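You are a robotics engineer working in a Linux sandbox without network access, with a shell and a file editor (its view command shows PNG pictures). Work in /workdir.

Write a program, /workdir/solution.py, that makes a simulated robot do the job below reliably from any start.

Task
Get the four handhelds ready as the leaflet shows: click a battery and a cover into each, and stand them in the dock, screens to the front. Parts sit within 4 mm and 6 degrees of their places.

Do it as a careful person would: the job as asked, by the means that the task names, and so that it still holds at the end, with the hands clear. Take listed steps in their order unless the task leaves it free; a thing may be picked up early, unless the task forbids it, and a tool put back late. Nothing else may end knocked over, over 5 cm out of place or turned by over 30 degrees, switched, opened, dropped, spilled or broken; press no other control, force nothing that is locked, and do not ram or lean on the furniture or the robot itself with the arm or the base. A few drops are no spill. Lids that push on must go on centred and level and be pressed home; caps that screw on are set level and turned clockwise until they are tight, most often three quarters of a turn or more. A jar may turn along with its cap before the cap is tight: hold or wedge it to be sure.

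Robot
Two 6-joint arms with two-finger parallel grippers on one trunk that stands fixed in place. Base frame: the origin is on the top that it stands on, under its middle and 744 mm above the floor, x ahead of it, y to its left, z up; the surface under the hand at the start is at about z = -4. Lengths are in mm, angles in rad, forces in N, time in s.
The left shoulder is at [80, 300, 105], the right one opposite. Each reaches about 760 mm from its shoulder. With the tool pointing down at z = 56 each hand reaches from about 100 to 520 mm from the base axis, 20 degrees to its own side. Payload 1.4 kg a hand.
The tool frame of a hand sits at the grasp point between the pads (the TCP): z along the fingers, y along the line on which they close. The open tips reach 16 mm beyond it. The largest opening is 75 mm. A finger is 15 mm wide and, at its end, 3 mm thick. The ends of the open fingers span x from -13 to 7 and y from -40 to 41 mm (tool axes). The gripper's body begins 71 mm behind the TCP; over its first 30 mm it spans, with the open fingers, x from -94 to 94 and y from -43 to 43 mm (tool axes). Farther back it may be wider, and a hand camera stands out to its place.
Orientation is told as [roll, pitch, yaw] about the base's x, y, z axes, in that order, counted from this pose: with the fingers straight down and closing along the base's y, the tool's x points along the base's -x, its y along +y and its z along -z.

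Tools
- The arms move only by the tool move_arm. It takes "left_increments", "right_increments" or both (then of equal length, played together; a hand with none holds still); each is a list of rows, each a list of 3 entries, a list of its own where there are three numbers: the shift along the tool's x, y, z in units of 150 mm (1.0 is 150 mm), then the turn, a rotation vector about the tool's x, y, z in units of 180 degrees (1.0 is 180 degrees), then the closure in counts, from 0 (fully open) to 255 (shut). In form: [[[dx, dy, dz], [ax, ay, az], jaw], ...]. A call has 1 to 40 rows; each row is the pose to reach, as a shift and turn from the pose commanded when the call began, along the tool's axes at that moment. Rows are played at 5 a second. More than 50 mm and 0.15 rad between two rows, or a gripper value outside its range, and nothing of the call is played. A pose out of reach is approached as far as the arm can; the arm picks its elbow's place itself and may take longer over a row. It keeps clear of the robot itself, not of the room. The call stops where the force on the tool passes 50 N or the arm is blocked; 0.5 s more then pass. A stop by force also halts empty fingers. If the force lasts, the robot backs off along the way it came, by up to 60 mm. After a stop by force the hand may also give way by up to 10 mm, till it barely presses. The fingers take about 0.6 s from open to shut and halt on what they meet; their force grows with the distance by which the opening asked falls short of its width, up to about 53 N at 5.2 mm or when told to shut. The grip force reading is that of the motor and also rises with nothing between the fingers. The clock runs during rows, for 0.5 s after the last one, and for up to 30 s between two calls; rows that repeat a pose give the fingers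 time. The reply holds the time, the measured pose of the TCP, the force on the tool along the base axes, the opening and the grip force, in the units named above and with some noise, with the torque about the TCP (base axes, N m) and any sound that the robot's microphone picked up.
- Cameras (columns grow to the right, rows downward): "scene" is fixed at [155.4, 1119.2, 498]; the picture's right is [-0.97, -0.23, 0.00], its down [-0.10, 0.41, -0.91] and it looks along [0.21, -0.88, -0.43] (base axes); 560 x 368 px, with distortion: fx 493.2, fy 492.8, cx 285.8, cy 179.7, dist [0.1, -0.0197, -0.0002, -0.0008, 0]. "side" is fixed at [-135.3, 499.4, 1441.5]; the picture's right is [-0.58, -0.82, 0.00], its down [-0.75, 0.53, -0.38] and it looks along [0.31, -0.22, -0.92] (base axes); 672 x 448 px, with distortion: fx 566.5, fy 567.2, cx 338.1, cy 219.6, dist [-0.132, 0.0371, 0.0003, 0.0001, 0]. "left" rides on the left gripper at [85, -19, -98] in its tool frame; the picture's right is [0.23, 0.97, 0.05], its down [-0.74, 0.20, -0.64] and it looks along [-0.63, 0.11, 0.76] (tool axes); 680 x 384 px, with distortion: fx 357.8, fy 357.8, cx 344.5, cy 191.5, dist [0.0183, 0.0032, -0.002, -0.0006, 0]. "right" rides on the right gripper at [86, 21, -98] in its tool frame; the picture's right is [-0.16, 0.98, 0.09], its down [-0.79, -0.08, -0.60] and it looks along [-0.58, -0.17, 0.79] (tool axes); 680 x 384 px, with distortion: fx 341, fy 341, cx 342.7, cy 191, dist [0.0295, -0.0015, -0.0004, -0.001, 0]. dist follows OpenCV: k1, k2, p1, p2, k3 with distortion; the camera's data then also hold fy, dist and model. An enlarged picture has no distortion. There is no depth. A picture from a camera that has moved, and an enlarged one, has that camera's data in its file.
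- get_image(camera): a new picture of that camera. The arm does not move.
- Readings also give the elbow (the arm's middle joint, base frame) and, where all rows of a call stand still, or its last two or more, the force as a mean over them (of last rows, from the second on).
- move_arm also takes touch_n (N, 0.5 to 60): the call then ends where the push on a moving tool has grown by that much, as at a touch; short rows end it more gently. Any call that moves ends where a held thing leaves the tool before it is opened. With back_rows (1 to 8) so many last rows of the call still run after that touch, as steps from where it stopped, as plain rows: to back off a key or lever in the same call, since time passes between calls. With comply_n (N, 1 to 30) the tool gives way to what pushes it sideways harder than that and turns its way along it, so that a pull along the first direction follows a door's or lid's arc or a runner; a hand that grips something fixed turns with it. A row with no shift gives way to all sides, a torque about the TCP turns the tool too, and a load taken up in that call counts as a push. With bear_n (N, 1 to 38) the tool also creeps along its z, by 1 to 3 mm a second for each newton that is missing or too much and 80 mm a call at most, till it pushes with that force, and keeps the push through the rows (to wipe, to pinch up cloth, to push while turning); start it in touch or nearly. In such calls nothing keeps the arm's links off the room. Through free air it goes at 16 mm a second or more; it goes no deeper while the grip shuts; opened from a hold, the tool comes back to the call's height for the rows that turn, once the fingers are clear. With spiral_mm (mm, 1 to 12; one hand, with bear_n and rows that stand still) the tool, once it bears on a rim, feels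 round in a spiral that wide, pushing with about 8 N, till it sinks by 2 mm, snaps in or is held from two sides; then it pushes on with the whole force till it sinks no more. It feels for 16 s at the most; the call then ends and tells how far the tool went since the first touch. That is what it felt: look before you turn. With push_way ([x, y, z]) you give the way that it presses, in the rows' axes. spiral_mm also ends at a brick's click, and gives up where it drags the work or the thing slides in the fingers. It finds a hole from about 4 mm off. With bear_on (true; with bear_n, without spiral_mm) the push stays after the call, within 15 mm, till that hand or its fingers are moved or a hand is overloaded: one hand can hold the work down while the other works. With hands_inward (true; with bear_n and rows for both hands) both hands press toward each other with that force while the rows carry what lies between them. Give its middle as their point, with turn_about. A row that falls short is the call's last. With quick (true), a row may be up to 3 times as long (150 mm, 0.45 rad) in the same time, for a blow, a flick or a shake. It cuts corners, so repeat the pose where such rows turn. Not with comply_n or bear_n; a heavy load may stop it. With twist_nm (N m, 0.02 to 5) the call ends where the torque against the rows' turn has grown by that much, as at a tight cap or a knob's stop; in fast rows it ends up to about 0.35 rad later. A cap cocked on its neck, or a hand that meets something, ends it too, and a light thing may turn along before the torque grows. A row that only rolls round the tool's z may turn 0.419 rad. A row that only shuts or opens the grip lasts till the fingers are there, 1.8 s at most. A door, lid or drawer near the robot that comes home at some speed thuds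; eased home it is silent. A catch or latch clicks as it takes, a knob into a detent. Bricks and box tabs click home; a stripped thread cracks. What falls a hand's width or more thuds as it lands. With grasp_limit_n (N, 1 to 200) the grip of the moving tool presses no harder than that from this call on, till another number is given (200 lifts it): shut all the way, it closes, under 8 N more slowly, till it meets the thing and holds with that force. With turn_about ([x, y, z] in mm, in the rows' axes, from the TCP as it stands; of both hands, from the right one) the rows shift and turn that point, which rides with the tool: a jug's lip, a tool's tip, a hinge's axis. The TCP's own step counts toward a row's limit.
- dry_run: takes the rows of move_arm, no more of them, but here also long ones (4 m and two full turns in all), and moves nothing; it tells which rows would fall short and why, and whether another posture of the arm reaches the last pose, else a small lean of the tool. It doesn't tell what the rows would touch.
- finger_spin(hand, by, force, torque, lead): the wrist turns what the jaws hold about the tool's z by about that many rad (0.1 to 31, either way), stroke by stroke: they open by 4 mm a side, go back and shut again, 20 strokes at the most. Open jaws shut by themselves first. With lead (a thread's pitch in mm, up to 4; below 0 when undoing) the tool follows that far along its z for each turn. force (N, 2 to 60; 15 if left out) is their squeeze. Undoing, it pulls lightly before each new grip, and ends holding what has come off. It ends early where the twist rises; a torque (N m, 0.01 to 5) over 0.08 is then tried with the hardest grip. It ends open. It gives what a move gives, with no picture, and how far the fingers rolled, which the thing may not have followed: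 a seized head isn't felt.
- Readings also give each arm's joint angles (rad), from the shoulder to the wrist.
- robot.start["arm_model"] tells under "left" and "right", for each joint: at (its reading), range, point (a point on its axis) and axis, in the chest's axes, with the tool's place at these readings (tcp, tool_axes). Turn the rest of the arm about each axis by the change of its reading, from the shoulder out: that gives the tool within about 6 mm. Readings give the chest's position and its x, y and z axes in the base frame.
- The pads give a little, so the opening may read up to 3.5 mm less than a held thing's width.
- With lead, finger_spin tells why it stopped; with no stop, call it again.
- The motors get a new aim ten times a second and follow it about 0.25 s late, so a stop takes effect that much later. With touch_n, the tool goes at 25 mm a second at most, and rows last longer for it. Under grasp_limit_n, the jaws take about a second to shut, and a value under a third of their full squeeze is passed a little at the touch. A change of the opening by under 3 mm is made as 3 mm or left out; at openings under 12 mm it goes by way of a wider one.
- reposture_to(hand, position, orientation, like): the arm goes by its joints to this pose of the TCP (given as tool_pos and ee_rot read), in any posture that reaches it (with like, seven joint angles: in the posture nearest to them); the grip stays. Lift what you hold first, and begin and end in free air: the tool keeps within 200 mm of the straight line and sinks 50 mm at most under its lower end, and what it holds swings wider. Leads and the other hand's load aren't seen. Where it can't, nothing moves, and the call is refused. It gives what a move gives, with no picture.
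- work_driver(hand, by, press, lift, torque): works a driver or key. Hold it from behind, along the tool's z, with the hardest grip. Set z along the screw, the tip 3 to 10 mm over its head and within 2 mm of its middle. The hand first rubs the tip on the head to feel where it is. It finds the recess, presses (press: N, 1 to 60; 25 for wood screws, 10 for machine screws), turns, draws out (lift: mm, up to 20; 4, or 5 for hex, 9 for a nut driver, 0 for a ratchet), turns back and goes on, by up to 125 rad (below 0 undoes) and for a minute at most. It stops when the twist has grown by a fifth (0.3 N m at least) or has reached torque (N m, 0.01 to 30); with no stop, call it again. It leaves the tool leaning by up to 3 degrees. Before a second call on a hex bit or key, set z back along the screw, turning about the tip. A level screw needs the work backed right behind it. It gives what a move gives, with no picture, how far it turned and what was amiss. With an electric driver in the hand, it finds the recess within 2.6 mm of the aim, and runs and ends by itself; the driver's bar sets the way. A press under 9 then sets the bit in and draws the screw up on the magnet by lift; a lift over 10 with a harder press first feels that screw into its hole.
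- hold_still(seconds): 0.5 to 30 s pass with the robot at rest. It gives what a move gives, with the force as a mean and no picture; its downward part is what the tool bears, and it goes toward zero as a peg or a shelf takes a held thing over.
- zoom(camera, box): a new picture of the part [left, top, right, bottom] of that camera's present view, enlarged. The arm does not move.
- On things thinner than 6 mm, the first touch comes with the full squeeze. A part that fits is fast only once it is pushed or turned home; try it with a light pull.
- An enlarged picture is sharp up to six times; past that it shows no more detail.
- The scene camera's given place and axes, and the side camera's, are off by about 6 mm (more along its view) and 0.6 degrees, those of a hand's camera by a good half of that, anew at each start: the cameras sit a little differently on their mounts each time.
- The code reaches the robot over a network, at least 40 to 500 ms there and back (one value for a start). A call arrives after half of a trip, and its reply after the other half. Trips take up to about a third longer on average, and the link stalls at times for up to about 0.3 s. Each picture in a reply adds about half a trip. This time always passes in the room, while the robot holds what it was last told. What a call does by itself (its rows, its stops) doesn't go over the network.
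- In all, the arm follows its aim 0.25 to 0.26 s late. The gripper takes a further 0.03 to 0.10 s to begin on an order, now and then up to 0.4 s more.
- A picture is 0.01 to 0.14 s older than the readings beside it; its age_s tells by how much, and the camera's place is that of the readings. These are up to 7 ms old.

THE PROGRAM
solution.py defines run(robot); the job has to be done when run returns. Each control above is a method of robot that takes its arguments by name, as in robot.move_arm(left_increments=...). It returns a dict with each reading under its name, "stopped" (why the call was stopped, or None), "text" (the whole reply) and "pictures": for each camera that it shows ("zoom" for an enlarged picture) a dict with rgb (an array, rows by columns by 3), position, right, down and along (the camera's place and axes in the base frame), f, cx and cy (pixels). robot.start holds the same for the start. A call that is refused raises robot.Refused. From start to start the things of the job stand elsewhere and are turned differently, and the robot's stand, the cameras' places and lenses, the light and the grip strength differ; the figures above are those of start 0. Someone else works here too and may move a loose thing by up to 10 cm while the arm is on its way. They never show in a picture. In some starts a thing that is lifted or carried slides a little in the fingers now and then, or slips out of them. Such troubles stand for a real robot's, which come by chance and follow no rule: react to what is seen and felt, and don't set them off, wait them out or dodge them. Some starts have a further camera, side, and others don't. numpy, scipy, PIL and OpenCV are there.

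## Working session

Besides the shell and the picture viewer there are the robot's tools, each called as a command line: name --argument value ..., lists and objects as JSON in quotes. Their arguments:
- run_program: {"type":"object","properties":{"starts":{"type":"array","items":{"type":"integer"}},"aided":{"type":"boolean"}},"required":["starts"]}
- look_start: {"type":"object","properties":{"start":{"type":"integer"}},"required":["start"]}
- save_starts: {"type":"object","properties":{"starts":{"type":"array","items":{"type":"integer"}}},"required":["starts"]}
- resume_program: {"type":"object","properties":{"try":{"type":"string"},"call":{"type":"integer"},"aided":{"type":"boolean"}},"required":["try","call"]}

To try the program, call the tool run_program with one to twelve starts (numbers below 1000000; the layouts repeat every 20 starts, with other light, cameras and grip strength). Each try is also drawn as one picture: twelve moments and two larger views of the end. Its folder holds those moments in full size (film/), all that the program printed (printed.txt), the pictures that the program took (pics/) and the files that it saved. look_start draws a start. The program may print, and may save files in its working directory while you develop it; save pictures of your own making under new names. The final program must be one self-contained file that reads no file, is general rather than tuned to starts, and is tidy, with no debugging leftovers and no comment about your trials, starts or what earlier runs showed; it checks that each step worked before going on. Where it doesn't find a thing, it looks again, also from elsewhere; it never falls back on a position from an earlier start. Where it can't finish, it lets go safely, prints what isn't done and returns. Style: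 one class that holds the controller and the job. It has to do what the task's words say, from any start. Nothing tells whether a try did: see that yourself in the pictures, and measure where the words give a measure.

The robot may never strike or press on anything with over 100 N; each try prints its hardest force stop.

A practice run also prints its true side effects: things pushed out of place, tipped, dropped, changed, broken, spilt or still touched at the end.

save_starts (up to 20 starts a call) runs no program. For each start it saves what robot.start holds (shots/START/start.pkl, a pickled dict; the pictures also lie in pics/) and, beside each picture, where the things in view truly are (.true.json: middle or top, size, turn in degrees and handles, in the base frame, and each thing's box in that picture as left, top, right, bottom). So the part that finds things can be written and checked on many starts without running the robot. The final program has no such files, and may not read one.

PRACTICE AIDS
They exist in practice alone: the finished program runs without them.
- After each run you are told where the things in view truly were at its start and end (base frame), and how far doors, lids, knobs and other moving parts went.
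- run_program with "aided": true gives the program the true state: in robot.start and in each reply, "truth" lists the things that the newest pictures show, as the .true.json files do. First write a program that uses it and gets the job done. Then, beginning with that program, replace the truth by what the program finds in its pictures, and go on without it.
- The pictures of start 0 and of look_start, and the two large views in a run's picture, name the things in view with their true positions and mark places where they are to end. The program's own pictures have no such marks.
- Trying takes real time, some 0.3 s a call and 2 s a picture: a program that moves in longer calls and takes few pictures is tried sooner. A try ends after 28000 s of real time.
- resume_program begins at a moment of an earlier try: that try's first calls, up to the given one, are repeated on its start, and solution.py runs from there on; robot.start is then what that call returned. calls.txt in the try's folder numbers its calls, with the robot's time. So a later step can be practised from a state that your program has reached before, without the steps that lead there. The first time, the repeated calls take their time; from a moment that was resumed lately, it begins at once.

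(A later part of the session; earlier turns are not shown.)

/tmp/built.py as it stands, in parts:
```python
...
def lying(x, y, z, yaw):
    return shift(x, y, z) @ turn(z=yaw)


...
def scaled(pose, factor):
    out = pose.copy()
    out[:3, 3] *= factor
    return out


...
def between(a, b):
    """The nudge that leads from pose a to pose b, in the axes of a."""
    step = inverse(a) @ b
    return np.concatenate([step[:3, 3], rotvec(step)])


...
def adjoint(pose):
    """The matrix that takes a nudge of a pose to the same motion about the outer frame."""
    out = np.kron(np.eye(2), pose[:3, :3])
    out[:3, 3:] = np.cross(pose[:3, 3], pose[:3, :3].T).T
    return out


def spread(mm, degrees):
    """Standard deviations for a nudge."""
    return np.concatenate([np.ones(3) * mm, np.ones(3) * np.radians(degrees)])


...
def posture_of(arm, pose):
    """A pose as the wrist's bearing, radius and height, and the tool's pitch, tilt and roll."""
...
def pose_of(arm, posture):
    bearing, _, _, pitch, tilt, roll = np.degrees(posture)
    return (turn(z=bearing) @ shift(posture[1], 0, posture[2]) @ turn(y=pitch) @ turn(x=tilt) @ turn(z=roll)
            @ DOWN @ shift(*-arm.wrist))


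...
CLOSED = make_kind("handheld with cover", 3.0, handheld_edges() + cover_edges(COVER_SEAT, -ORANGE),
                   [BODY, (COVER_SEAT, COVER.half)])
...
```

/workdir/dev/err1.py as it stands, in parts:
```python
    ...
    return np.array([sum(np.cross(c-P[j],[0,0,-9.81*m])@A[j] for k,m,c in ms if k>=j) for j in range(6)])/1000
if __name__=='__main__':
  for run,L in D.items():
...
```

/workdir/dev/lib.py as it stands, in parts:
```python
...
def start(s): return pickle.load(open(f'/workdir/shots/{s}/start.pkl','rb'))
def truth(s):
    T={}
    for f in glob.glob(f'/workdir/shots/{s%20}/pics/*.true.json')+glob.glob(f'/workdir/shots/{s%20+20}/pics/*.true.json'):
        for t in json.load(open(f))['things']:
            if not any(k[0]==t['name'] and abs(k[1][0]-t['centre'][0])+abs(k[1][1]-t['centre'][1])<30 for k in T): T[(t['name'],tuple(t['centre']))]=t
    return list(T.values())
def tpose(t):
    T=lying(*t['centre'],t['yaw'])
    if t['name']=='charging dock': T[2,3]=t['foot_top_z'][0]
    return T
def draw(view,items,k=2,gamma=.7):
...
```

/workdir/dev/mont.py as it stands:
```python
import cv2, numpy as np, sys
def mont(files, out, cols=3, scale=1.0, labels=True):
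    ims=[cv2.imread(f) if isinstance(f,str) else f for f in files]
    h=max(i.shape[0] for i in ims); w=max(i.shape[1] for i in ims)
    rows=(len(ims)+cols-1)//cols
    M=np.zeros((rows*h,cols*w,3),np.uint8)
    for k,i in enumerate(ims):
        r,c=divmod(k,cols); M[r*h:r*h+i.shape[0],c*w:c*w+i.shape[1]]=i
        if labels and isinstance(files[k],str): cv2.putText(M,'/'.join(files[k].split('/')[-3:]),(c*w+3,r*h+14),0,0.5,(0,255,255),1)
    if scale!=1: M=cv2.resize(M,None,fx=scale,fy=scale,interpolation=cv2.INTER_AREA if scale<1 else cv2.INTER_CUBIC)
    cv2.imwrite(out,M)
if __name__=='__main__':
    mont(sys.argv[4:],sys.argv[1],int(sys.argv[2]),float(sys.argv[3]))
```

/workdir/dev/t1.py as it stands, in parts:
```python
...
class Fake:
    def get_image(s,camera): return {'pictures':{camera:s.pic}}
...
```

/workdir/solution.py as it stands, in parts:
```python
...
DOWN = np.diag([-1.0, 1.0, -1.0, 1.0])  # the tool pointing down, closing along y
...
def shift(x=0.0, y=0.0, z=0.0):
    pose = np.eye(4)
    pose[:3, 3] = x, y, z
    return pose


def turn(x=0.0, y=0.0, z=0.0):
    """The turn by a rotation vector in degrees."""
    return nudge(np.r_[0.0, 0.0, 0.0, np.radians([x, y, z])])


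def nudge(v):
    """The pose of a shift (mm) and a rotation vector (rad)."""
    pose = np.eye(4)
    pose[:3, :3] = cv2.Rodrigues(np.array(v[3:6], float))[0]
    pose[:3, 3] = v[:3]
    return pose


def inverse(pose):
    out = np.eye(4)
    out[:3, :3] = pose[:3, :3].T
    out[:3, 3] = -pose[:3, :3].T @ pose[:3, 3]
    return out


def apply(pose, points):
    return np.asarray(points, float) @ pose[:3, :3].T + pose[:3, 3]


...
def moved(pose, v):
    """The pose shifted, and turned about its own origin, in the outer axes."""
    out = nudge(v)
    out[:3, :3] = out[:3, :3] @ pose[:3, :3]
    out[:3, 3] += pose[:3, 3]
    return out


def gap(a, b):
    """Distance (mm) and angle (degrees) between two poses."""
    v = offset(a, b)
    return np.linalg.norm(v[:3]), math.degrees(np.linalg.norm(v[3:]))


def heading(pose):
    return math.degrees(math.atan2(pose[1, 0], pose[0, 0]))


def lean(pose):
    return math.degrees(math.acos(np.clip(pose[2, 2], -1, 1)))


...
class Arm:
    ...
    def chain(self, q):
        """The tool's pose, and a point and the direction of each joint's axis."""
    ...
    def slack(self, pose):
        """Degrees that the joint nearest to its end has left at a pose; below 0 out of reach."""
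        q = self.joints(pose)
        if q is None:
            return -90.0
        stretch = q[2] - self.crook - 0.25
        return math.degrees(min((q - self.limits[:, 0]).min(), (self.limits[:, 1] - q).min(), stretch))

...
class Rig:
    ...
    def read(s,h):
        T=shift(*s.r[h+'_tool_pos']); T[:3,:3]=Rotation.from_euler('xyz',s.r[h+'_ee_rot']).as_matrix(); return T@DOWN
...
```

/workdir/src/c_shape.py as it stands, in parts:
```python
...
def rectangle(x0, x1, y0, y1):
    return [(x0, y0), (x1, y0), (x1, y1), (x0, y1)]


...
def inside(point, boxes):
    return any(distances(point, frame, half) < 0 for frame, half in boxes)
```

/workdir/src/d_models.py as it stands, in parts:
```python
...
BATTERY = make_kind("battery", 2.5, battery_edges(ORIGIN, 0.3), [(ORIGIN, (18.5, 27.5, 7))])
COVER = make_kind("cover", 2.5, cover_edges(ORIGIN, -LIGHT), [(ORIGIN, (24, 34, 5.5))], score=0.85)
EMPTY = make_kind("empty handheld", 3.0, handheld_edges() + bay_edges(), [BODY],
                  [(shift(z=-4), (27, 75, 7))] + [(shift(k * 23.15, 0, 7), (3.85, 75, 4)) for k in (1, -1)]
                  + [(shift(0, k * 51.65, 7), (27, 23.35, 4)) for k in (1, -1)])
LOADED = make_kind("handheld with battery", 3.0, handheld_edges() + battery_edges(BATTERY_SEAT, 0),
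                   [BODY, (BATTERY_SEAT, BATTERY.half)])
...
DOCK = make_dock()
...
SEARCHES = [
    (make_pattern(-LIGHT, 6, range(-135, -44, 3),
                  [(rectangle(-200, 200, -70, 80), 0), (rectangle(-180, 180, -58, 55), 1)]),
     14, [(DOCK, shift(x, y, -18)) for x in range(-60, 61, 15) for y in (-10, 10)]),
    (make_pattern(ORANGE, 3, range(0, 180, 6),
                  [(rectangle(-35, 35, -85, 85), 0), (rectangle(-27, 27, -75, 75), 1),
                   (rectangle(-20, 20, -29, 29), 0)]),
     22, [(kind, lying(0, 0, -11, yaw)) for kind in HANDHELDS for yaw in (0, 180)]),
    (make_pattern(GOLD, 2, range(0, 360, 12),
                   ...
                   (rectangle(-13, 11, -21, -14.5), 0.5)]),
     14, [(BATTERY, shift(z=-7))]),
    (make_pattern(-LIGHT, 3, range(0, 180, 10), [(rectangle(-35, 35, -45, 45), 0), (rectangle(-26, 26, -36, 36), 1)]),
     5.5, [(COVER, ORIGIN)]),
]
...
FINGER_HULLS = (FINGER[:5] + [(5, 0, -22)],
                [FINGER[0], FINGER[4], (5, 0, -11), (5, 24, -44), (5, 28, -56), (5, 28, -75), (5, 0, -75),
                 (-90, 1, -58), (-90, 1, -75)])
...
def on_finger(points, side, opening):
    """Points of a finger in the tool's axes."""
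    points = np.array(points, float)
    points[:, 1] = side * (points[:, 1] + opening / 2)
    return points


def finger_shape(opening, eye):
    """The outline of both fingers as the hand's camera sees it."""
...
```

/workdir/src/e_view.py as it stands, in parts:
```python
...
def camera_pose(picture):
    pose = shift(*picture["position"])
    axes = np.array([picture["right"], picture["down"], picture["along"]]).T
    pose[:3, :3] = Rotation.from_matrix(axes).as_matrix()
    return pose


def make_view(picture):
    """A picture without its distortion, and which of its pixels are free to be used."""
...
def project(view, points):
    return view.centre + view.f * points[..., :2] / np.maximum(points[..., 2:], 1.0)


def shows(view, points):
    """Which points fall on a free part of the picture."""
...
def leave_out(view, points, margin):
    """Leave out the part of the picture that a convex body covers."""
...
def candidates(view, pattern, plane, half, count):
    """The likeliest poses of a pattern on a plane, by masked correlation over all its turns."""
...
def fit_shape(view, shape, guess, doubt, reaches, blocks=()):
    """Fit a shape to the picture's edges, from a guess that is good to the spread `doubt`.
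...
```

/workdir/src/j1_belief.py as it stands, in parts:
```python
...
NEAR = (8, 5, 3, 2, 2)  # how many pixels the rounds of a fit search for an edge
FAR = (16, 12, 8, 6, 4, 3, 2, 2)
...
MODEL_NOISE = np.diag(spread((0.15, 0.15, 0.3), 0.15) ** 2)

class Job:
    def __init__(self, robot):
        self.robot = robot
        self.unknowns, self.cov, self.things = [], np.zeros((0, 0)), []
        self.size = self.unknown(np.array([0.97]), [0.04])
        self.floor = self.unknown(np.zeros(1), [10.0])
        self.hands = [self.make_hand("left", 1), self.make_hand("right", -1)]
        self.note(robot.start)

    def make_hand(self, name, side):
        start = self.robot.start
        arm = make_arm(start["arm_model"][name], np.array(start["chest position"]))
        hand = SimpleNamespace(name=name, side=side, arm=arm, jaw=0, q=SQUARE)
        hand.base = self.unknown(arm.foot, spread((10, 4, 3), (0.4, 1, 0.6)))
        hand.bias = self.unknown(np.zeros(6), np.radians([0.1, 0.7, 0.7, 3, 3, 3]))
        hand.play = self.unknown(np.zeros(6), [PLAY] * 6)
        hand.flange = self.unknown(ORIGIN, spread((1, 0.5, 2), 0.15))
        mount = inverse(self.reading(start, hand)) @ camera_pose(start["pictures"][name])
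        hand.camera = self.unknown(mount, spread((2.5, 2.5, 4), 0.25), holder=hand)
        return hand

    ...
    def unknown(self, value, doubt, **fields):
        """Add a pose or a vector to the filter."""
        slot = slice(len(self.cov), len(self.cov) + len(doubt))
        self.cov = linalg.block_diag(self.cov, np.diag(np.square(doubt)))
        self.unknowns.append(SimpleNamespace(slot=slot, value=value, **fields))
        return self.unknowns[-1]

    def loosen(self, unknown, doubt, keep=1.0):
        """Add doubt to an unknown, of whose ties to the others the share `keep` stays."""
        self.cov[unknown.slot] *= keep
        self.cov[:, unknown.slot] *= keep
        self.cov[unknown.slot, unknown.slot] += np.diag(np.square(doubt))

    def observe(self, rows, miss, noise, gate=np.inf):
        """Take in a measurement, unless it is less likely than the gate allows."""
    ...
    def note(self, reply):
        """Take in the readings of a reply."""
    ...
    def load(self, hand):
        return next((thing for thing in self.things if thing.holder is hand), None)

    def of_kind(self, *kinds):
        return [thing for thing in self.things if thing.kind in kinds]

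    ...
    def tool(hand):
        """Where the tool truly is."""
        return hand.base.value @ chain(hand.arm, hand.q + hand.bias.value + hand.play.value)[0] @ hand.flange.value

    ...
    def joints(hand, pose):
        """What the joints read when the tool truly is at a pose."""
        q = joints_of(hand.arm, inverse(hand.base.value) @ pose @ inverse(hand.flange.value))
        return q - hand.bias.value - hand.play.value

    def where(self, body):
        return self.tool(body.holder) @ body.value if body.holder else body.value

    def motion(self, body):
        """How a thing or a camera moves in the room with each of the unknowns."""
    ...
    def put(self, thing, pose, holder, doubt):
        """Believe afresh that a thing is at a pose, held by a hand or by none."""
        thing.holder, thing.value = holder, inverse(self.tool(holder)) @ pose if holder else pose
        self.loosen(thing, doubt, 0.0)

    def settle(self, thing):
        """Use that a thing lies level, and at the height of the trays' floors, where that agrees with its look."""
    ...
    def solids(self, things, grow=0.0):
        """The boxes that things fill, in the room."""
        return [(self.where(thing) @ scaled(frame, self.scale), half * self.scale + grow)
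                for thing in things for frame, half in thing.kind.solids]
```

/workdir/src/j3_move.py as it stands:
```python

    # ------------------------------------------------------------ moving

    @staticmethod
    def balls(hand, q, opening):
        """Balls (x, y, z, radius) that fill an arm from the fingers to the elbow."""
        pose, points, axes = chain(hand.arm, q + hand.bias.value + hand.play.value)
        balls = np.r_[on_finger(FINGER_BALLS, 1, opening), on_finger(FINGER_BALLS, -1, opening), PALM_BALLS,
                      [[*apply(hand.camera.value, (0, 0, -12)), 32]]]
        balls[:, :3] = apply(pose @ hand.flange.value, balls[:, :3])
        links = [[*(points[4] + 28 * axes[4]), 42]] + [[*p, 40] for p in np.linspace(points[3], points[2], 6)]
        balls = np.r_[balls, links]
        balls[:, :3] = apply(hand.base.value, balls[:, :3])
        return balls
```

```bash
cd /workdir && cat > src/j2_look.py <<'E'

    # ------------------------------------------------------------ looking

    def as_seen(self, view, pose):
        """A pose in the camera's axes, as far away as it would be for a thing of the model's size."""
        return scaled(inverse(self.where(view.hand.camera)) @ pose, 1 / self.scale)

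    def in_room(self, view, pose):
        return self.where(view.hand.camera) @ scaled(pose, self.scale)

    def screens(self, view, things):
        """The boxes by which things hide others in a view."""
        back = inverse(self.where(view.hand.camera))
        return [(scaled(back @ frame, 1 / self.scale), half / self.scale) for frame, half in self.solids(things)]

    def photograph(self, hand):
        """A new view, with a fit of the hand's own fingers, and then without the robot's parts."""
        view = make_view(self.robot.get_image(camera=hand.name)["pictures"][hand.name])
        view.hand, view.reply = hand, self.reply
        back = inverse(hand.camera.value)
        view.fingers = fit_shape(view, finger_shape(hand.opening, hand.camera.value[:3, 3]), back,
                                 spread((3, 3, 5), 0.2), (25, 16, 10, 6, 4, 3, 2))
        for side, hull in itertools.product((1, -1), FINGER_HULLS):
            leave_out(view, apply(back, on_finger(hull, side, hand.opening)), 4)
        leave_out(view, apply(back, list(itertools.product((8, -90), (-62, 62), (-64, -100)))), 2)
        other, back = self.other(hand), inverse(self.where(hand.camera))
        for ball in self.balls(other, other.q, other.opening):
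            middle = apply(back, ball[:3])
            if middle[2] > max(ball[3] + 10, 0.4 * np.linalg.norm(middle)):
                radius = view.f * (ball[3] + 4) * np.linalg.norm(middle) / middle[2] ** 2
                cv2.circle(view.free, [int(p) for p in project(view, middle)], int(radius), 0, -1)
        return view

    def absorb_fingers(self, view):
        """Learn from the fingers' outline how the camera sits on the hand."""
        camera, fit = view.hand.camera, view.fingers
        if fit.score > 0.8:
            rows = np.zeros((3, len(self.cov)))
            rows[:, camera.slot] = -adjoint(camera.value)[:3]
            self.observe(rows, (camera.value @ fit.pose)[:3, 3], fit.noise[:3, :3] + 0.3 ** 2 * EYE, 25)

    def absorb(self, view, thing, fit):
        """Take in the sight of a thing; where it doesn't agree with the belief, the thing has moved."""
        def agrees():
            pose = self.where(thing)
            guess = self.as_seen(view, pose)
            rows = adjoint(inverse(pose)) @ (self.motion(thing) - self.motion(view.hand.camera))
            rows[:3, self.size.slot] = inverse(guess)[:3, 3:]
            rows[:3] /= self.scale
            return self.observe(rows, between(guess, fit.pose), fit.noise + MODEL_NOISE, 35)

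        if thing.fresh or not agrees():
            self.put(thing, self.in_room(view, fit.pose), thing.holder, spread(100, 30))
            agrees()
            if not thing.holder:
                self.settle(thing)
        thing.fresh = False
        view.found.append(thing)

    def track(self, view):
        """Measure the known things in a view, and list those that should show but don't."""
        view.found, view.missed = [], []
        for thing in self.things:
            guess, shape = self.as_seen(view, self.where(thing)), thing.kind.shape
            if shows(view, apply(guess, shape.point)).mean() < 0.15:
                continue
            screens = self.screens(view, [other for other in self.things if other is not thing])
            for reaches in (NEAR, FAR):
                fit = fit_shape(view, shape, guess, spread(8, 4), reaches, screens)
                if fit.score > thing.kind.score and fit.support > 25:
                    self.absorb(view, thing, fit)
                    break
            else:
                if fit.amount > 40 and fit.score < 0.5:
                    view.missed.append(thing)
        return view

    def look(self, hand):
        return self.track(self.photograph(hand))

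    def scan(self, view):
        """Search a view for things that are new or not where they were."""
        for pattern, height, count, options in SEARCHES:
            plane = shift(*self.tool(view.hand)[:2, 3], self.floor.value[0] + height * self.scale)
            for spot in candidates(view, pattern, self.as_seen(view, plane), (300, 300), count):
                if inside(self.in_room(view, spot)[:3, 3], self.solids(view.found, 6)):
                    continue
                screens = self.screens(view, [thing for thing in self.things if thing.holder or thing in view.found])
                fits = [(kind, fit_shape(view, kind.shape, spot @ pose, spread(20, (5, 5, 12)), FAR, screens))
                        for kind, pose in options]
                kind, fit = max(fits, key=lambda option: option[1].score * option[1].support ** 0.3)
                if fit.score > kind.score + 0.05 and fit.support > 0.18 * kind.shape.weight.sum():
                    self.discover(view, kind, fit)
        self.things = [thing for thing in self.things if thing in view.found or thing not in view.missed]

    def discover(self, view, kind, fit):
        """Believe in a newly seen thing, and no longer in those whose place it takes."""
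        thing = self.unknown(self.in_room(view, fit.pose), spread(100, 30), kind=kind, holder=None, fresh=True)
        room = self.solids([thing], 8)
        for old in [old for old in self.things if not old.holder and old not in view.found]:
            if old.kind is DOCK if kind is DOCK else inside(old.value[:3, 3], room):
                self.things.remove(old)
                if old.kind is kind and gap(old.value, thing.value)[1] < 20:
                    thing = old
        if kind is not DOCK or not self.of_kind(DOCK):
            self.things.append(thing)
            self.absorb(view, thing, fit)

    def survey(self):
        """Look over the table with both hands; a second pass through the pictures starts from better guesses."""
        prior, views = self.cov.copy(), []
        for hand in self.hands:
            for posture in SURVEY:
                self.travel(hand, self.posed(hand, posture))
                views.append(self.photograph(hand))
                self.absorb_fingers(views[-1])
                self.scan(self.track(views[-1]))
        self.cov = linalg.block_diag(prior, np.eye(len(self.cov) - len(prior)))
        for thing in self.things:
            thing.fresh = True
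        for view in views:
            self.note(view.reply)
            self.absorb_fingers(view)
            self.track(view)
E
python - <<'E'
import re
p='/workdir/src/d_models.py'; s=open(p).read()
s=s.replace("     14, [(DOCK,","     14, 1, [(DOCK,").replace("     22, [(kind","     22, 5, [(kind").replace("     14, [(BATTERY","     14, 6, [(BATTERY").replace("     5.5, [(COVER","     5.5, 8, [(COVER")
open(p,'w').write(s)
p='/workdir/src/j1_belief.py'; s=open(p).read()
s=s.replace("""

class Job:""","""
# Postures of the left arm (the right one mirrors them): the wrist's bearing, radius and height, pitch, tilt, roll.
REST = (5, 190, 300, 0, 0, 0)
SURVEY = [(-25, 220, 306, 0, 0, 0), (-55, 300, 306, 0, 0, 55), (-35, 400, 290, -8, 0, 35), (-30, 300, 356, -30, 0, 0),
          (-35, 340, 290, 0, 20, -60), (0, 250, 270, 0, 0, 80), (25, 180, 296, 0, 0, 0), (-10, 170, 296, 0, 0, 0)]


class Job:""")
open(p,'w').write(s)
E
cat >> src/j3_move.py <<'E'

    @staticmethod
    def posed(hand, posture):
        """The pose of one of the listed postures."""
        mirror = math.radians(hand.side)
        return hand.arm.foot @ pose_of(hand.arm, np.multiply(posture, (mirror, 1, 1, abs(mirror), mirror, mirror)))

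    def command(self, hand, steps, **options):
        """Play nudges of the commanded pose as rows; gives why the call was stopped, or None."""
        rows = [[(v[:3] / 150).tolist(), (v[3:] / np.pi).tolist(), hand.jaw] for v in np.array(steps, float)]
        self.note(self.robot.move_arm(**{hand.name + "_increments": rows}, **options))
        return self.reply["stopped"]

    def follow(self, hand, poses, **options):
        """Lead the tool through true poses; gives why it was stopped, or None."""
        for k in range(0, len(poses), 40):
            here = chain(hand.arm, hand.q)[0]
            steps = [between(here, chain(hand.arm, self.joints(hand, pose))[0]) for pose in poses[k:k + 40]]
            if self.command(hand, steps, **options):
                break
        return self.reply["stopped"]

    def line(self, hand, goal, step=10.0, **options):
        """Move the tool straight to a pose, in rows of `step` mm."""
        here = self.tool(hand)
        way, (mm, degrees) = between(here, goal), gap(here, goal)
        count = 1 + int(max(mm / step, degrees / 4))
        return self.follow(hand, [here @ nudge(way * (k + 1) / count) for k in range(count)], **options)

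    def arc(self, hand, postures):
        """Poses along a chain of postures, near enough to each other for rows."""
        poses = []
        for a, b in zip(postures, postures[1:]):
            change = np.abs(b - a)
            swing = change[0] + change[3:].sum()
            count = 1 + int(max((change[0] * max(a[1], b[1]) + math.hypot(*change[1:3]) + 170 * swing) / 42, swing / 0.13))
            poses += [hand.arm.foot @ pose_of(hand.arm, a + (b - a) * (k + 1) / count) for k in range(count)]
        return poses

    def travel(self, hand, goal):
        a, b = (posture_of(hand.arm, inverse(hand.arm.foot) @ pose) for pose in (self.tool(hand), goal))
        return self.follow(hand, self.arc(hand, [a, b]))

    def set_jaw(self, hand, opening, **options):
        hand.jaw = int(np.clip(255 * (1 - opening / 75), 0, 255))
        self.command(hand, np.zeros((2, 6)), **options)
E
cat > dev/dbg.py <<'E'


import pickle
np.set_printoptions(precision=2,suppress=True,linewidth=200)
DEG=np.array([1,1,1,57.3,57.3,57.3])
class Rec:
    def __init__(s,robot): s.r=robot; s.start=robot.start; s.Refused=robot.Refused; s.log=[]; s.job=None; s.truth=robot.start.get('truth')
    def __getattr__(s,name):
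        def call(**kw):
            snap=pickle.dumps({k:v for k,v in s.job.snapshot().items()}) if name=='get_image' else None
            r=getattr(s.r,name)(**kw); s.log.append((name,kw,dict(r),snap))
            if r.get('truth'): s.truth=r['truth']
            return r
        return call
def _snapshot(s):
    return dict(cov=s.cov.astype(np.float32) if 0 else None,values=[u.value for u in s.unknowns],cams={h.name:s.where(h.camera) for h in s.hands},tools={h.name:s.tool(h) for h in s.hands},scale=s.scale,things=[(t.kind.name,s.where(t),t.holder and t.holder.name) for t in s.things])
Job.snapshot=_snapshot
def extra(r): return [l for l in r['text'].split('\n') if not l.startswith(('left_','right_','chest','clock','left joints','right joints'))]
def show(job,things=None):
    for t in sorted(things or job.things,key=lambda t:t.kind.name):
        P=job.where(t); print('   ',t.kind.name,P[:3,3].round(1),round(heading(P),1),round(lean(P),1))
def run(robot):
    rec=Rec(robot); job=rec.job=Job(rec)
    try: exp(job)
    finally: pickle.dump((robot.start,rec.log),open('log.pkl','wb'))
E
cat > dev/e4.py <<'E'
def grasp_of(yaw,depth): return turn(z=yaw)@shift(z=depth)@DOWN@shift(2,0,-16.5)
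def st(s,h,tag,goal=None):
    T=s.tool(h); print(len(s.robot.log),tag,(between(goal,T)*DEG).round(2) if goal is not None else T[:3,3],'F',h.force,'op',h.opening,s.reply[h.name+'_gripper_force'],extra(s.reply))
def exact(s,h,goal,n=3):
    for k in range(n): s.line(h,goal); st(s,h,'  corr',goal)
def exp(s):
    s.survey(); show(s); print('scale',s.scale,s.floor.value)
    h=s.hands[0]; sl=lambda T:slack(h.arm,s.joints(h,T))
    for it in range(2):
        opts=[(min(sl(b.value@g),sl(t.value@shift(z=11)@g))-0.1*np.linalg.norm(t.value[:2,3]-(60,300)),b,t,g) for b in s.of_kind(BATTERY) for t in s.of_kind(EMPTY) for g in (grasp_of(90,1),grasp_of(270,1))]
        _,b,t,g=max(opts,key=lambda o:o[0]); print('slack',_)
        s.set_jaw(h,52)
        s.travel(h,shift(z=45)@b.value@g); v=s.look(h); print(b in v.found)
        G=shift(z=14)@b.value@g; exact(s,h,G,4); v=s.look(h); print(b in v.found)
        G=b.value@g; exact(s,h,G,2); v=s.look(h); print(b in v.found); st(s,h,'at',b.value@g)
        s.set_jaw(h,0,grasp_limit_n=25); st(s,h,'shut',b.value@g)
        s.put(b,b.value,h,spread(2,3)); print('pred',between(inverse(g),b.value)*DEG)
        s.line(h,shift(z=45)@s.tool(h)); v=s.look(h); print(b in v.found,'grip',between(inverse(g),b.value)*DEG)
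        goal=lambda z:t.value@shift(z=11*s.scale+z)@inverse(b.value)
        s.travel(h,goal(40)); v=s.look(h); print(b in v.found,t in v.found,'grip',between(inverse(g),b.value)*DEG)
        for k in range(2):
            exact(s,h,goal(11),2); v=s.look(h); print(b in v.found,t in v.found); st(s,h,'seen',goal(11))
        for z in range(5):
            s.command(h,[(0,0,1.5,0,0,0),(0,0,3,0,0,0)]); st(s,h,'down',goal(0))
        v=s.look(h); st(s,h,'seen',goal(0)); print(b in v.found,t in v.found,'rel',between(t.value,s.where(b))*DEG)
        for z in range(10):
            s.command(h,[(0,0,1.5,0,0,0),(0,0,3,0,0,0)]); st(s,h,'push',goal(0))
            if 'click' in s.reply['text'] or h.force[2]>35 or s.reply['stopped']: break
        s.loosen(h.play,[.01]*6)
        v=s.look(h); st(s,h,'seen',goal(0)); print(b in v.found,t in v.found,'rel',between(t.value,s.where(b))*DEG)
        s.command(h,[(0,0,-3*(k+1),0,0,0) for k in range(z+2)]); st(s,h,'back',goal(0))
        s.set_jaw(h,52); s.put(b,s.where(b),None,spread(2,3)); s.line(h,shift(z=45)@s.tool(h)); s.loosen(t,spread((1,1,0),(0,0,1))); v=s.look(h)
        print(b in v.found,t in v.found,'rel',between(t.value,s.where(b))*DEG); s.things.remove(b); t.kind=LOADED
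E
cat > mk.sh <<'E'
#!/bin/bash
cd /workdir; cat src/[a-y]*.py dev/dbg.py "$@" > solution.py; python -m py_compile solution.py
E
chmod +x mk.sh; ./mk.sh dev/e4.py
```

```text
(no output)
```

run_program --starts '[3]' --aided true

```text
start 3: the program ran to its end; ended at 190 s after 111 calls; force stops 0; side effects: none; picture: runs/008_start3/film.png
truly, at the start (base frame, mm): charging dock middle [457.0, 53.0, 22.0], turned -89.0 degrees; handheld middle [273.0, 197.0, 6.0], turned -99.0 degrees; handheld middle [271.0, 121.0, 6.0], turned 80.0 degrees; handheld middle [273.0, 28.0, 6.0], turned 85.0 degrees; handheld middle [266.0, -49.0, 6.0], turned 91.0 degrees; battery middle [233.0, 393.0, 2.0], turned 104.0 degrees; battery cover middle [251.0, -210.0, 1.0], turned 74.0 degrees; battery middle [234.0, 321.0, 2.0], turned 96.0 degrees; battery cover middle [257.0, -299.0, 1.0], turned 53.0 degrees; battery middle [339.0, 380.0, 2.0], turned 61.0 degrees; battery cover middle [340.0, -215.0, 1.0], turned 90.0 degrees; battery middle [321.0, 310.0, 2.0], turned 96.0 degrees; battery cover middle [365.0, -294.0, 1.0], turned -150.0 degrees; cover tray middle [299.0, -254.0, -4.0], turned -85.0 degrees; battery tray middle [282.0, 353.0, -4.0], turned -95.0 degrees; leaflet middle [529.0, 472.0, 127.0], turned -85.0 degrees
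truly, at the end (base frame, mm): charging dock middle [457.0, 53.0, 22.0], turned -89.0 degrees; handheld middle [272.0, 197.0, 6.0], turned -99.0 degrees; handheld middle [270.0, 121.0, 6.0], turned 80.0 degrees; handheld middle [273.0, 28.0, 6.0], turned 85.0 degrees; handheld middle [265.0, -49.0, 6.0], turned 91.0 degrees; battery middle [233.0, 393.0, 2.0], turned 104.0 degrees; battery cover middle [251.0, -210.0, 1.0], turned 74.0 degrees; battery middle [273.0, 28.0, 17.0], turned 86.0 degrees; battery cover middle [257.0, -299.0, 1.0], turned 53.0 degrees; battery middle [339.0, 380.0, 2.0], turned 61.0 degrees; battery cover middle [340.0, -215.0, 1.0], turned 90.0 degrees; battery middle [270.0, 121.0, 17.0], turned 80.0 degrees; battery cover middle [365.0, -294.0, 1.0], turned -150.0 degrees; handheld tray middle [264.0, 73.0, -4.0], turned -89.0 degrees; cover tray middle [299.0, -254.0, -4.0], turned -85.0 degrees; teal t-shirt middle [326.0, -515.0, 31.0], its own corners (two of the hem, then the upper outer ends) [[311.0, -482.0, -3.0], [299.0, -506.0, -3.0], [349.0, -586.0, -4.0], [252.0, -421.0, -4.0]], the middle of its top edge [351.0, -459.0, -2.0], 19% lying open
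07 -0.07 -0.19] F [-0.1 -0.9 -2.6] op 51.6 0.0 []
True
79   corr [ 0.48 -0.2  -1.32 -0.06 -0.13 -0.06] F [-0.1 -0.5  1.7] op 51.6 0.0 []
80   corr [0.74 0.83 0.46 0.01 0.5  0.22] F [-2.3 -0.2 -1.8] op 51.6 0.2 []
True
81 at [1.17 0.47 0.07 0.03 0.58 0.24] F [-2.3 -0.2 -1.8] op 51.6 0.2 []
82 shut [ 0.26 -0.21  0.47  0.17  0.13  0.24] F [ 0.  -0.6 -0.1] op 35.6 22.2 []
pred [ 0.27 -0.3   0.48 -0.13 -0.17  0.24]
True grip [-0.08 -0.01  0.27 -0.05  0.17  0.04]
True True grip [-0.06 -0.16 -3.12 -1.8   0.22 -0.  ]
87   corr [ 0.69  0.64 -0.64 -0.33 -0.06  0.07] F [-0.1  0.5  0.8] op 35.2 21.1 []
88   corr [ 0.8   0.57  0.83 -0.17  0.18 -0.05] F [-1.4  0.9  0. ] op 35.2 20.6 []
True True
89 seen [ 1.43 -0.18  0.63  0.08  0.14  0.21] F [-1.4  0.9  0. ] op 35.2 20.6 []
90   corr [ 0.51 -0.2   0.59  0.08  0.14  0.21] F [-3.   2.1 -0.3] op 35.2 20.8 []
91   corr [ 0.25 -0.58  0.49 -0.03  0.13 -0.2 ] F [-2.4  2.2 -1.8] op 35.2 20.6 []
True True
92 seen [ 0.6  -0.54  0.58  0.18  0.12 -0.12] F [-2.4  2.2 -1.8] op 35.2 20.6 []
93 down [-0.01 -0.58 -9.04  0.13  0.   -0.12] F [0.3 0.  0.4] op 35.2 20.6 []
94 down [ 0.1  -0.22 -6.86  0.25  0.01 -0.13] F [ 0.9 -2.6  3.8] op 35.2 21.2 []
95 down [ 0.88 -0.62 -5.05  0.35  0.13 -0.08] F [ 4.  -2.   8.5] op 35.2 20.8 []
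96 down [ 1.12 -0.49 -3.87  0.58  0.26 -0.15] F [ 3.2 -1.1 11.2] op 35.2 20.8 []
97 down [ 1.15 -0.78 -3.07  0.57  0.32 -0.15] F [ 1.8 -0.7 14.6] op 35.2 20.7 []
98 seen [ 0.14  0.12 -4.19  0.75  0.22 -0.4 ] F [ 1.8 -0.7 14.6] op 35.2 20.7 []
True True rel [-0.16  0.08 14.95  0.22  0.74  0.42]
99 push [ 0.47  0.01 -2.99  0.8   0.34 -0.46] F [ 3.8 -1.4 18.2] op 35.2 20.6 []
100 push [ 0.48  0.18  0.02  1.04  0.25 -0.46] F [ 3.4 -1.3 20. ] op 35.2 20.8 ['heard: snap']
101 push [ 1.17  0.45  1.26  1.04  0.25 -0.46] F [ 3.9 -0.4 21.8] op 35.2 20.8 []
102 push [ 1.76  1.01  2.36  1.02  0.48 -0.46] F [ 1.7  0.5 24.1] op 35.2 20.5 []
103 push [ 2.23  1.48  3.68  0.9   0.64 -0.58] F [ 4.7  0.3 28.1] op 35.2 21.0 []
104 push [ 3.03  1.77  6.82  0.89  0.76 -0.59] F [ 3.7  1.8 29.8] op 35.4 21.3 []
105 push [ 3.31  1.76  7.32  1.    0.83 -0.59] F [ 5.5  0.  34.7] op 35.4 21.1 []
106 push [ 3.76  1.96  8.82  1.16  1.01 -0.6 ] F [ 7.8  0.  40.2] op 35.4 21.3 []
107 seen [ 0.76 -0.56 -0.35 -0.73 -0.26 -0.5 ] F [ 7.8  0.  40.2] op 35.4 21.3 []
True True rel [-0.29  0.66 11.17 -0.23 -0.75  0.48]
108 back [-2.38 -2.53 -9.   -0.96 -0.98 -0.35] F [-3.   2.6 -1. ] op 35.4 20.9 []
True True rel [-0.13  0.6  12.58  0.21 -0.71  0.44]
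```

```bash
cd /workdir; head -58 runs/008_start3/printed.txt; cat > dev/vw.py <<'E'
# vw.py run idx... : pictures with the belief before each
from lib import *
K={k.name:k for k in (BATTERY,COVER,EMPTY,LOADED,CLOSED,DOCK)}
def loadlog(run):
    f=glob.glob(f'/workdir/runs/{run}*/log.pkl'); return pickle.load(open(sorted(f,key=len)[0],'rb'))
if __name__=='__main__':
    st,log=loadlog(sys.argv[1]); ims=[]; ids=[i for i,l in enumerate(log) if l[0]=='get_image']
    a=[x for x in sys.argv[2:] if x[0]!='+']; raw='+raw' in sys.argv
    for i in a:
        i=int(i); i=ids[i] if i<0 else max(j for j in ids if j<i)
        n,kw,r,snap=log[i]; sn=pickle.loads(snap); v=make_view(r['pictures'][kw['camera']])
        o=draw(v,[] if raw else [(K[k].shape,scaled(inverse(sn['cams'][kw['camera']])@P,1/sn['scale'])) for k,P,h in sn['things']]); cv2.putText(o,f'{i+1} {kw["camera"]}',(5,25),0,.9,(0,0,255),2); ims.append(o)
    mont(ims,'/workdir/dev/m1.png',2 if len(ims)>1 else 1,0.55 if len(ims)>1 else 1)
E
cd dev; python vw.py 008_start3 81 92 107 -1
```

```text
    battery [321.4 300.6   7.7] 96.1 0.1
    battery [235.1 312.    7.6] 95.4 0.1
    battery [233.6 384.    7.4] 104.1 0.1
    battery [339.2 370.4   7.5] 60.7 0.2
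    cover [ 254.4 -307.     6.1] 52.1 0.0
    cover [ 248.6 -217.5    5.9] 73.7 0.0
    cover [ 338.4 -223.7    5.9] 89.4 0.0
    cover [ 363.  -303.1    6. ] 29.2 0.0
    dock [456.3  43.2  -3.3] -88.9 0.2
    empty handheld [272.7 189.3  11. ] -99.0 0.1
    empty handheld [272.1  20.3  11.1] 84.8 0.2
    empty handheld [270.3 112.6  11.1] 79.3 0.2
    empty handheld [264.7 -56.5  11.3] 90.2 0.2
scale 0.9761646426566685 [0.58]
slack 3.5704012626627737
True
36   corr [-0.96  0.43 -0.88  0.2   0.02 -0.21] F [ 0.  -0.4  1.2] op 52.0 0.0 []
37   corr [ 0.56  0.22  1.49 -0.33  0.05 -0.1 ] F [1.4 0.  0.9] op 52.0 0.1 []
38   corr [ 0.15 -0.43  1.08 -0.32 -0.01 -0.1 ] F [-1.1  0.4 -1.1] op 52.0 0.0 []
39   corr [ 0.3   0.51  0.94  0.08 -0.05 -0.21] F [-0.5 -0.5 -0.5] op 52.0 0.1 []
True
41   corr [-1.11  0.04 -1.48  0.08 -0.24 -0.24] F [ 0.3 -0.4  1.5] op 52.0 0.2 []
42   corr [ 0.75  0.27  0.53  0.06 -0.02  0.04] F [ 2.6 -0.7  0.5] op 52.0 0.1 []
True
43 at [ 1.14  0.39  0.16  0.01  0.04 -0.03] F [ 2.6 -0.7  0.5] op 52.0 0.1 []
44 shut [0.14 0.28 0.15 0.01 0.03 0.08] F [-1.   0.2 -0.2] op 35.6 21.7 []
pred [-0.28 -0.15  0.15 -0.03 -0.01  0.08]
True grip [-0.08 -0.63 -0.4   0.31  0.31  0.07]
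True True grip [-0.08 -0.64 -0.39  0.23  0.28  0.08]
49   corr [ 2.59 -0.69 -2.31 -0.09 -0.06 -0.08] F [0.8 0.2 0.5] op 35.6 21.6 []
50   corr [ 0.15  0.34  1.03  0.06  0.29 -0.37] F [-3.6  1.6 -1.6] op 35.6 21.7 []
True True
51 seen [ 0.25  0.17  0.64  0.08  0.13 -0.25] F [-3.6  1.6 -1.6] op 35.6 21.7 []
52   corr [-0.51 -0.19  0.34  0.09  0.01  0.04] F [-2.8  1.9 -1.2] op 35.6 21.5 []
53   corr [ 0.1  -0.1   1.75 -0.1   0.29  0.03] F [-3.2  2.  -0.4] op 35.6 21.7 []
True True
54 seen [-0.1   0.08  1.58 -0.07  0.24 -0.06] F [-3.2  2.  -0.4] op 35.6 21.7 []
55 down [-0.48 -0.09 -7.43 -0.08  0.35 -0.06] F [ 0.  -0.4  1.1] op 35.6 21.2 []
56 down [-0.81  0.47 -6.13 -0.08  0.35 -0.18] F [-0.4  1.3  4.6] op 35.6 22.0 []
57 down [-0.66  0.15 -4.92 -0.08  0.35 -0.06] F [ 2.6 -2.1 11.1] op 35.6 21.2 []
58 down [-0.13 -0.24 -3.32 -0.08  0.36 -0.07] F [ 0.5  0.3 13.9] op 35.6 22.2 []
59 down [-0.45  0.44  0.26  0.09  0.37 -0.18] F [ 1.4 -0.9 11.4] op 35.6 21.6 ['heard: snap']
60 seen [-0.08  0.16 -0.36  0.17  0.35 -0.18] F [ 1.4 -0.9 11.4] op 35.6 21.6 ['heard: snap']
True True rel [ 0.11  0.03 11.1   0.35  0.17  0.19]
61 push [ 0.63 -0.45  0.66  0.17  0.24 -0.07] F [ 2.3 -0.7 21.3] op 35.6 22.4 []
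62 push [ 2.15  0.79  1.67  0.09  0.52 -0.07] F [ 1.5 -1.  24.1] op 35.6 22.0 []
63 push [ 2.49  1.12  3.18 -0.04  0.75 -0.19] F [ 2.9 -1.8 28.4] op 35.6 21.7 []
64 push [ 2.93  1.45  5.19 -0.17  0.91 -0.19] F [ 3.5 -2.  30.6] op 35.6 22.3 []
65 push [ 3.23  1.51  5.68  0.06  0.93 -0.19] F [ 4.5 -2.9 36.2] op 35.6 21.9 []
66 seen [ 0.4   0.19 -0.06  0.44 -0.06 -0.27] F [ 4.5 -2.9 36.2] op 35.6 21.9 []
True True rel [ 0.06  0.39 10.81 -0.06  0.44  0.27]
67 back [-1.93 -1.43 -5.76  0.75 -0.68 -0.15] F [-0.6  0.7  4.8] op 35.6 21.5 []
True True rel [-0.05  0.7  12.19  0.2   0.09  0.19]
slack -6.974477328910169
True
74   corr [ 0.61  0.27  0.07 -0.28  0.01  0.1 ] F [-0.2  0.8  1.6] op 51.6 0.1 []
75   corr [ 0.48 -0.24  0.27 -0.29  0.01  0.22] F [0.1 1.1 0.1] op 51.6 0.1 []
76   corr [ 0.08  0.23  0.43  0.07 -0.08 -0.19] F [ 0.9 -0.3 -0.3] op 51.6 0.1 []
```

View /workdir/dev/m1.png

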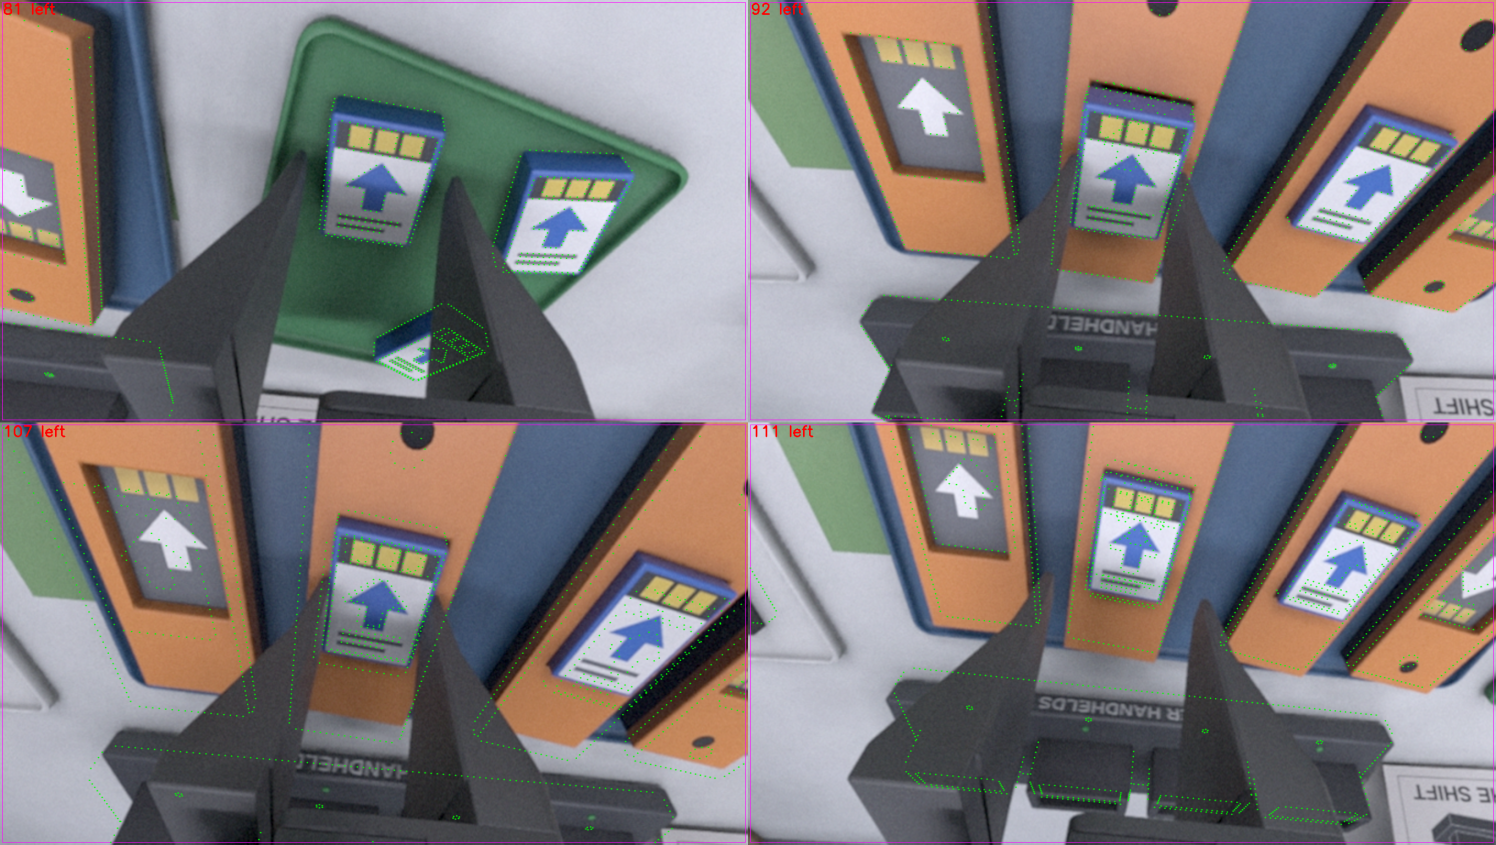

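```bash
cd /workdir/dev; export OMP_NUM_THREADS=1 OPENBLAS_NUM_THREADS=1; cat > lay.py <<'E'
from lib import *
ims=[]; k=0.3
for s in range(20):
    o=np.full((240,400,3),255,np.uint8); P=lambda p:(int((700-p[1])*k),int((700-p[0])*k))
    for t in truth(s):
        if 'size' not in t: continue
        C=apply(lying(*t['centre'],t['yaw']),[(a*t['size'][0]/2,b*t['size'][1]/2,0) for a,b in ((1,1),(1,-1),(-1,-1),(-1,1))])
        job=any(n in t['name'] for n in ('tray','handheld','battery','dock'))
        cv2.polylines(o,[np.array([P(c) for c in C])],True,(0,0,0) if job else (0,0,255),1,cv2.LINE_AA)
        if not job: cv2.putText(o,t['name'][:7]+str(int(t['foot_top_z'][1])),P(np.add(t['centre'],(0,80,0))),0,.35,(255,0,0))
    for y in (300,-300): cv2.circle(o,P((60,y)),int(440*k),(0,200,0)); cv2.circle(o,P((60,y)),int(50*k),(0,200,0))
    cv2.circle(o,P((0,0)),int(55*k),(0,200,0)); cv2.putText(o,str(s),(5,230),0,.6,(0,0,0)); cv2.rectangle(o,(0,0),(399,239),0); ims.append(o)
mont(ims,'m1.png',4)
E
python lay.py
```

```text
(no output)
```

View /workdir/dev/m1.png

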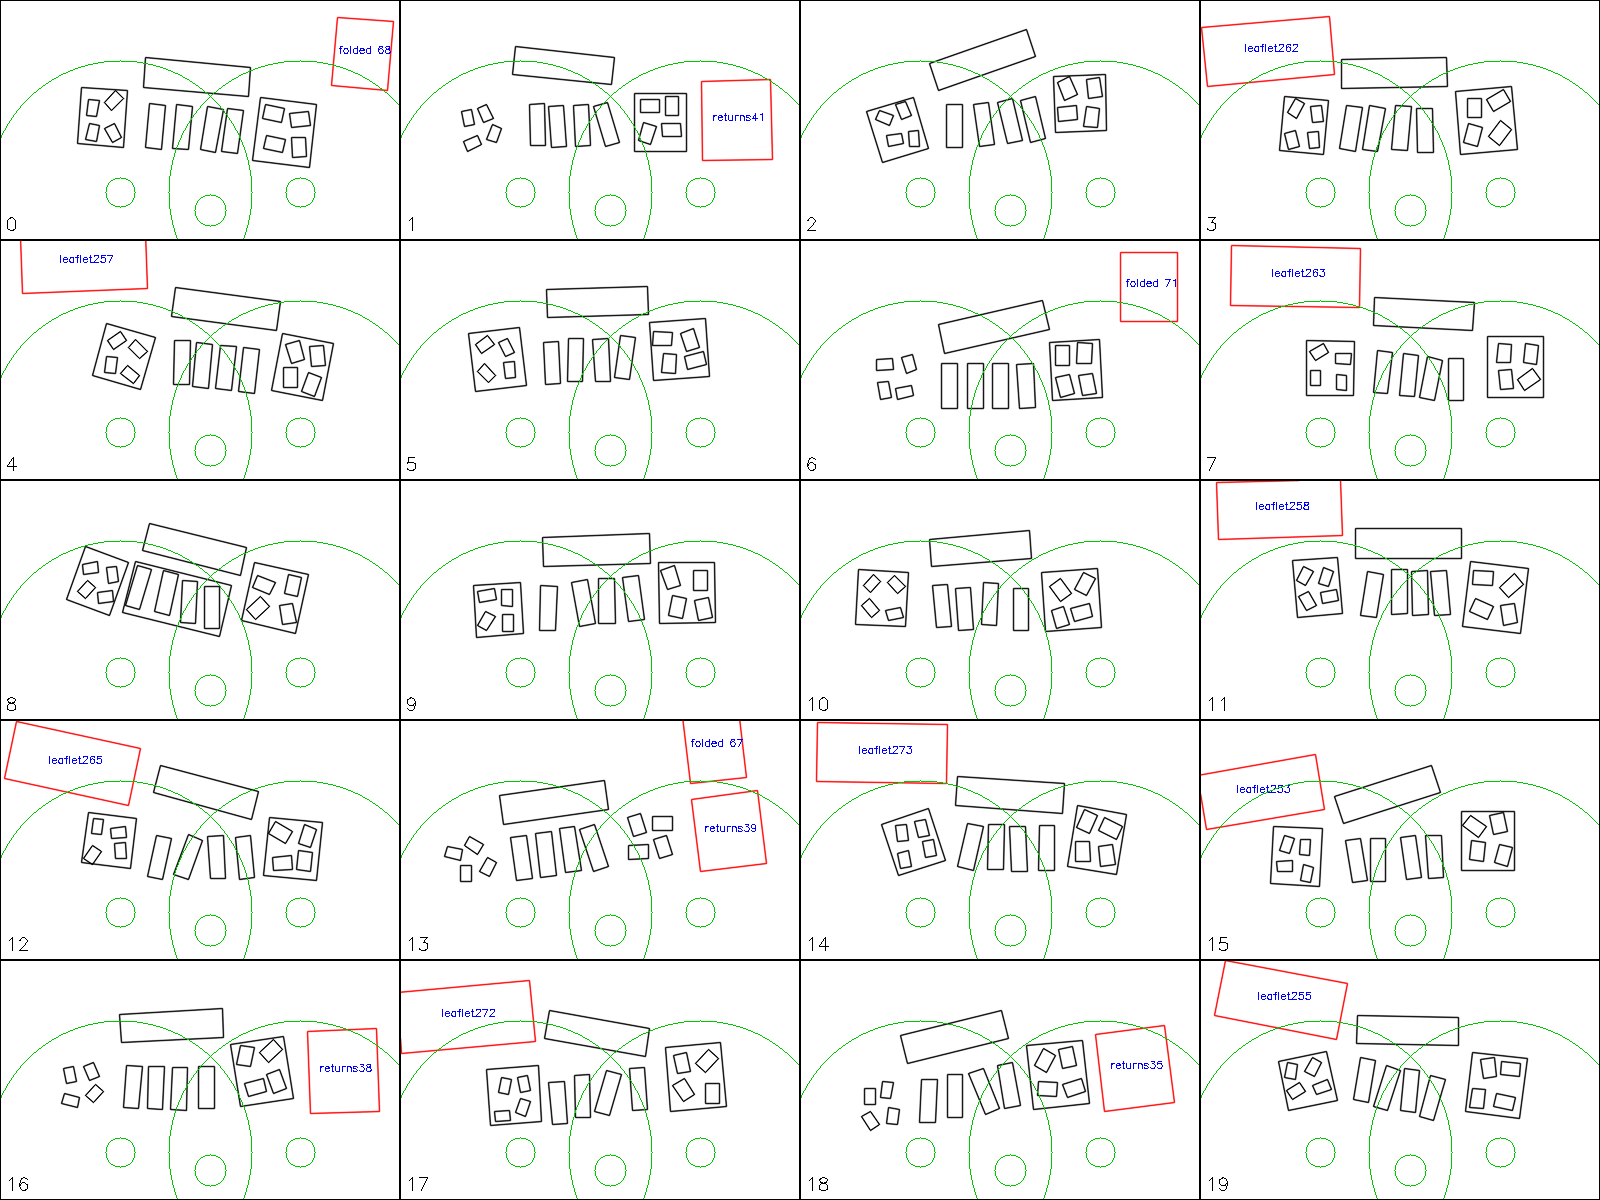

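```bash
cd /workdir/dev; export OMP_NUM_THREADS=1 OPENBLAS_NUM_THREADS=1; cat > pole.py <<'E'
from lib import *
ims=[]
B=[((-55,55),(-55,55),(0,15)),((-30,30),(-30,30),(15,300)),((20,100),(260,340),(0,140)),((20,100),(-340,-260),(0,140))]
for s in range(40):
  for c in ('scene','side'):
    p=start(s)['pictures'].get(c)
    if not p: continue
    v=make_view(p); T=inverse(camera_pose(p)); P=apply(T,[(30,0,50)]); u=project(v,P)[0]; res=v.f/P[0,2]
    if 100<u[0]<v.rgb.shape[1]-100 and 60<u[1]<v.rgb.shape[0]-40:
        k=1.0/res; M=np.array([[k,0,250-k*u[0]],[0,k,250-k*u[1]]]); o=cv2.warpAffine(np.clip(v.rgb,0,255).astype(np.uint8)[...,::-1],M,(500,400),flags=cv2.INTER_CUBIC)
        for b in B:
            C=np.array(list(itertools.product(*b))); px=project(v,apply(T,C))*k+M[:,2]
            for j in range(8):
                for q in (1,2,4):
                    if not j&q: cv2.line(o,tuple(px[j].astype(int)),tuple(px[j|q].astype(int)),(0,255,0),1)
        ims.append((res,o))
ims.sort(key=lambda a:-a[0]); print(len(ims)); mont([i[1] for i in ims[:12:2]],'m1.png',3)
E
python pole.py
```

```text
72
```

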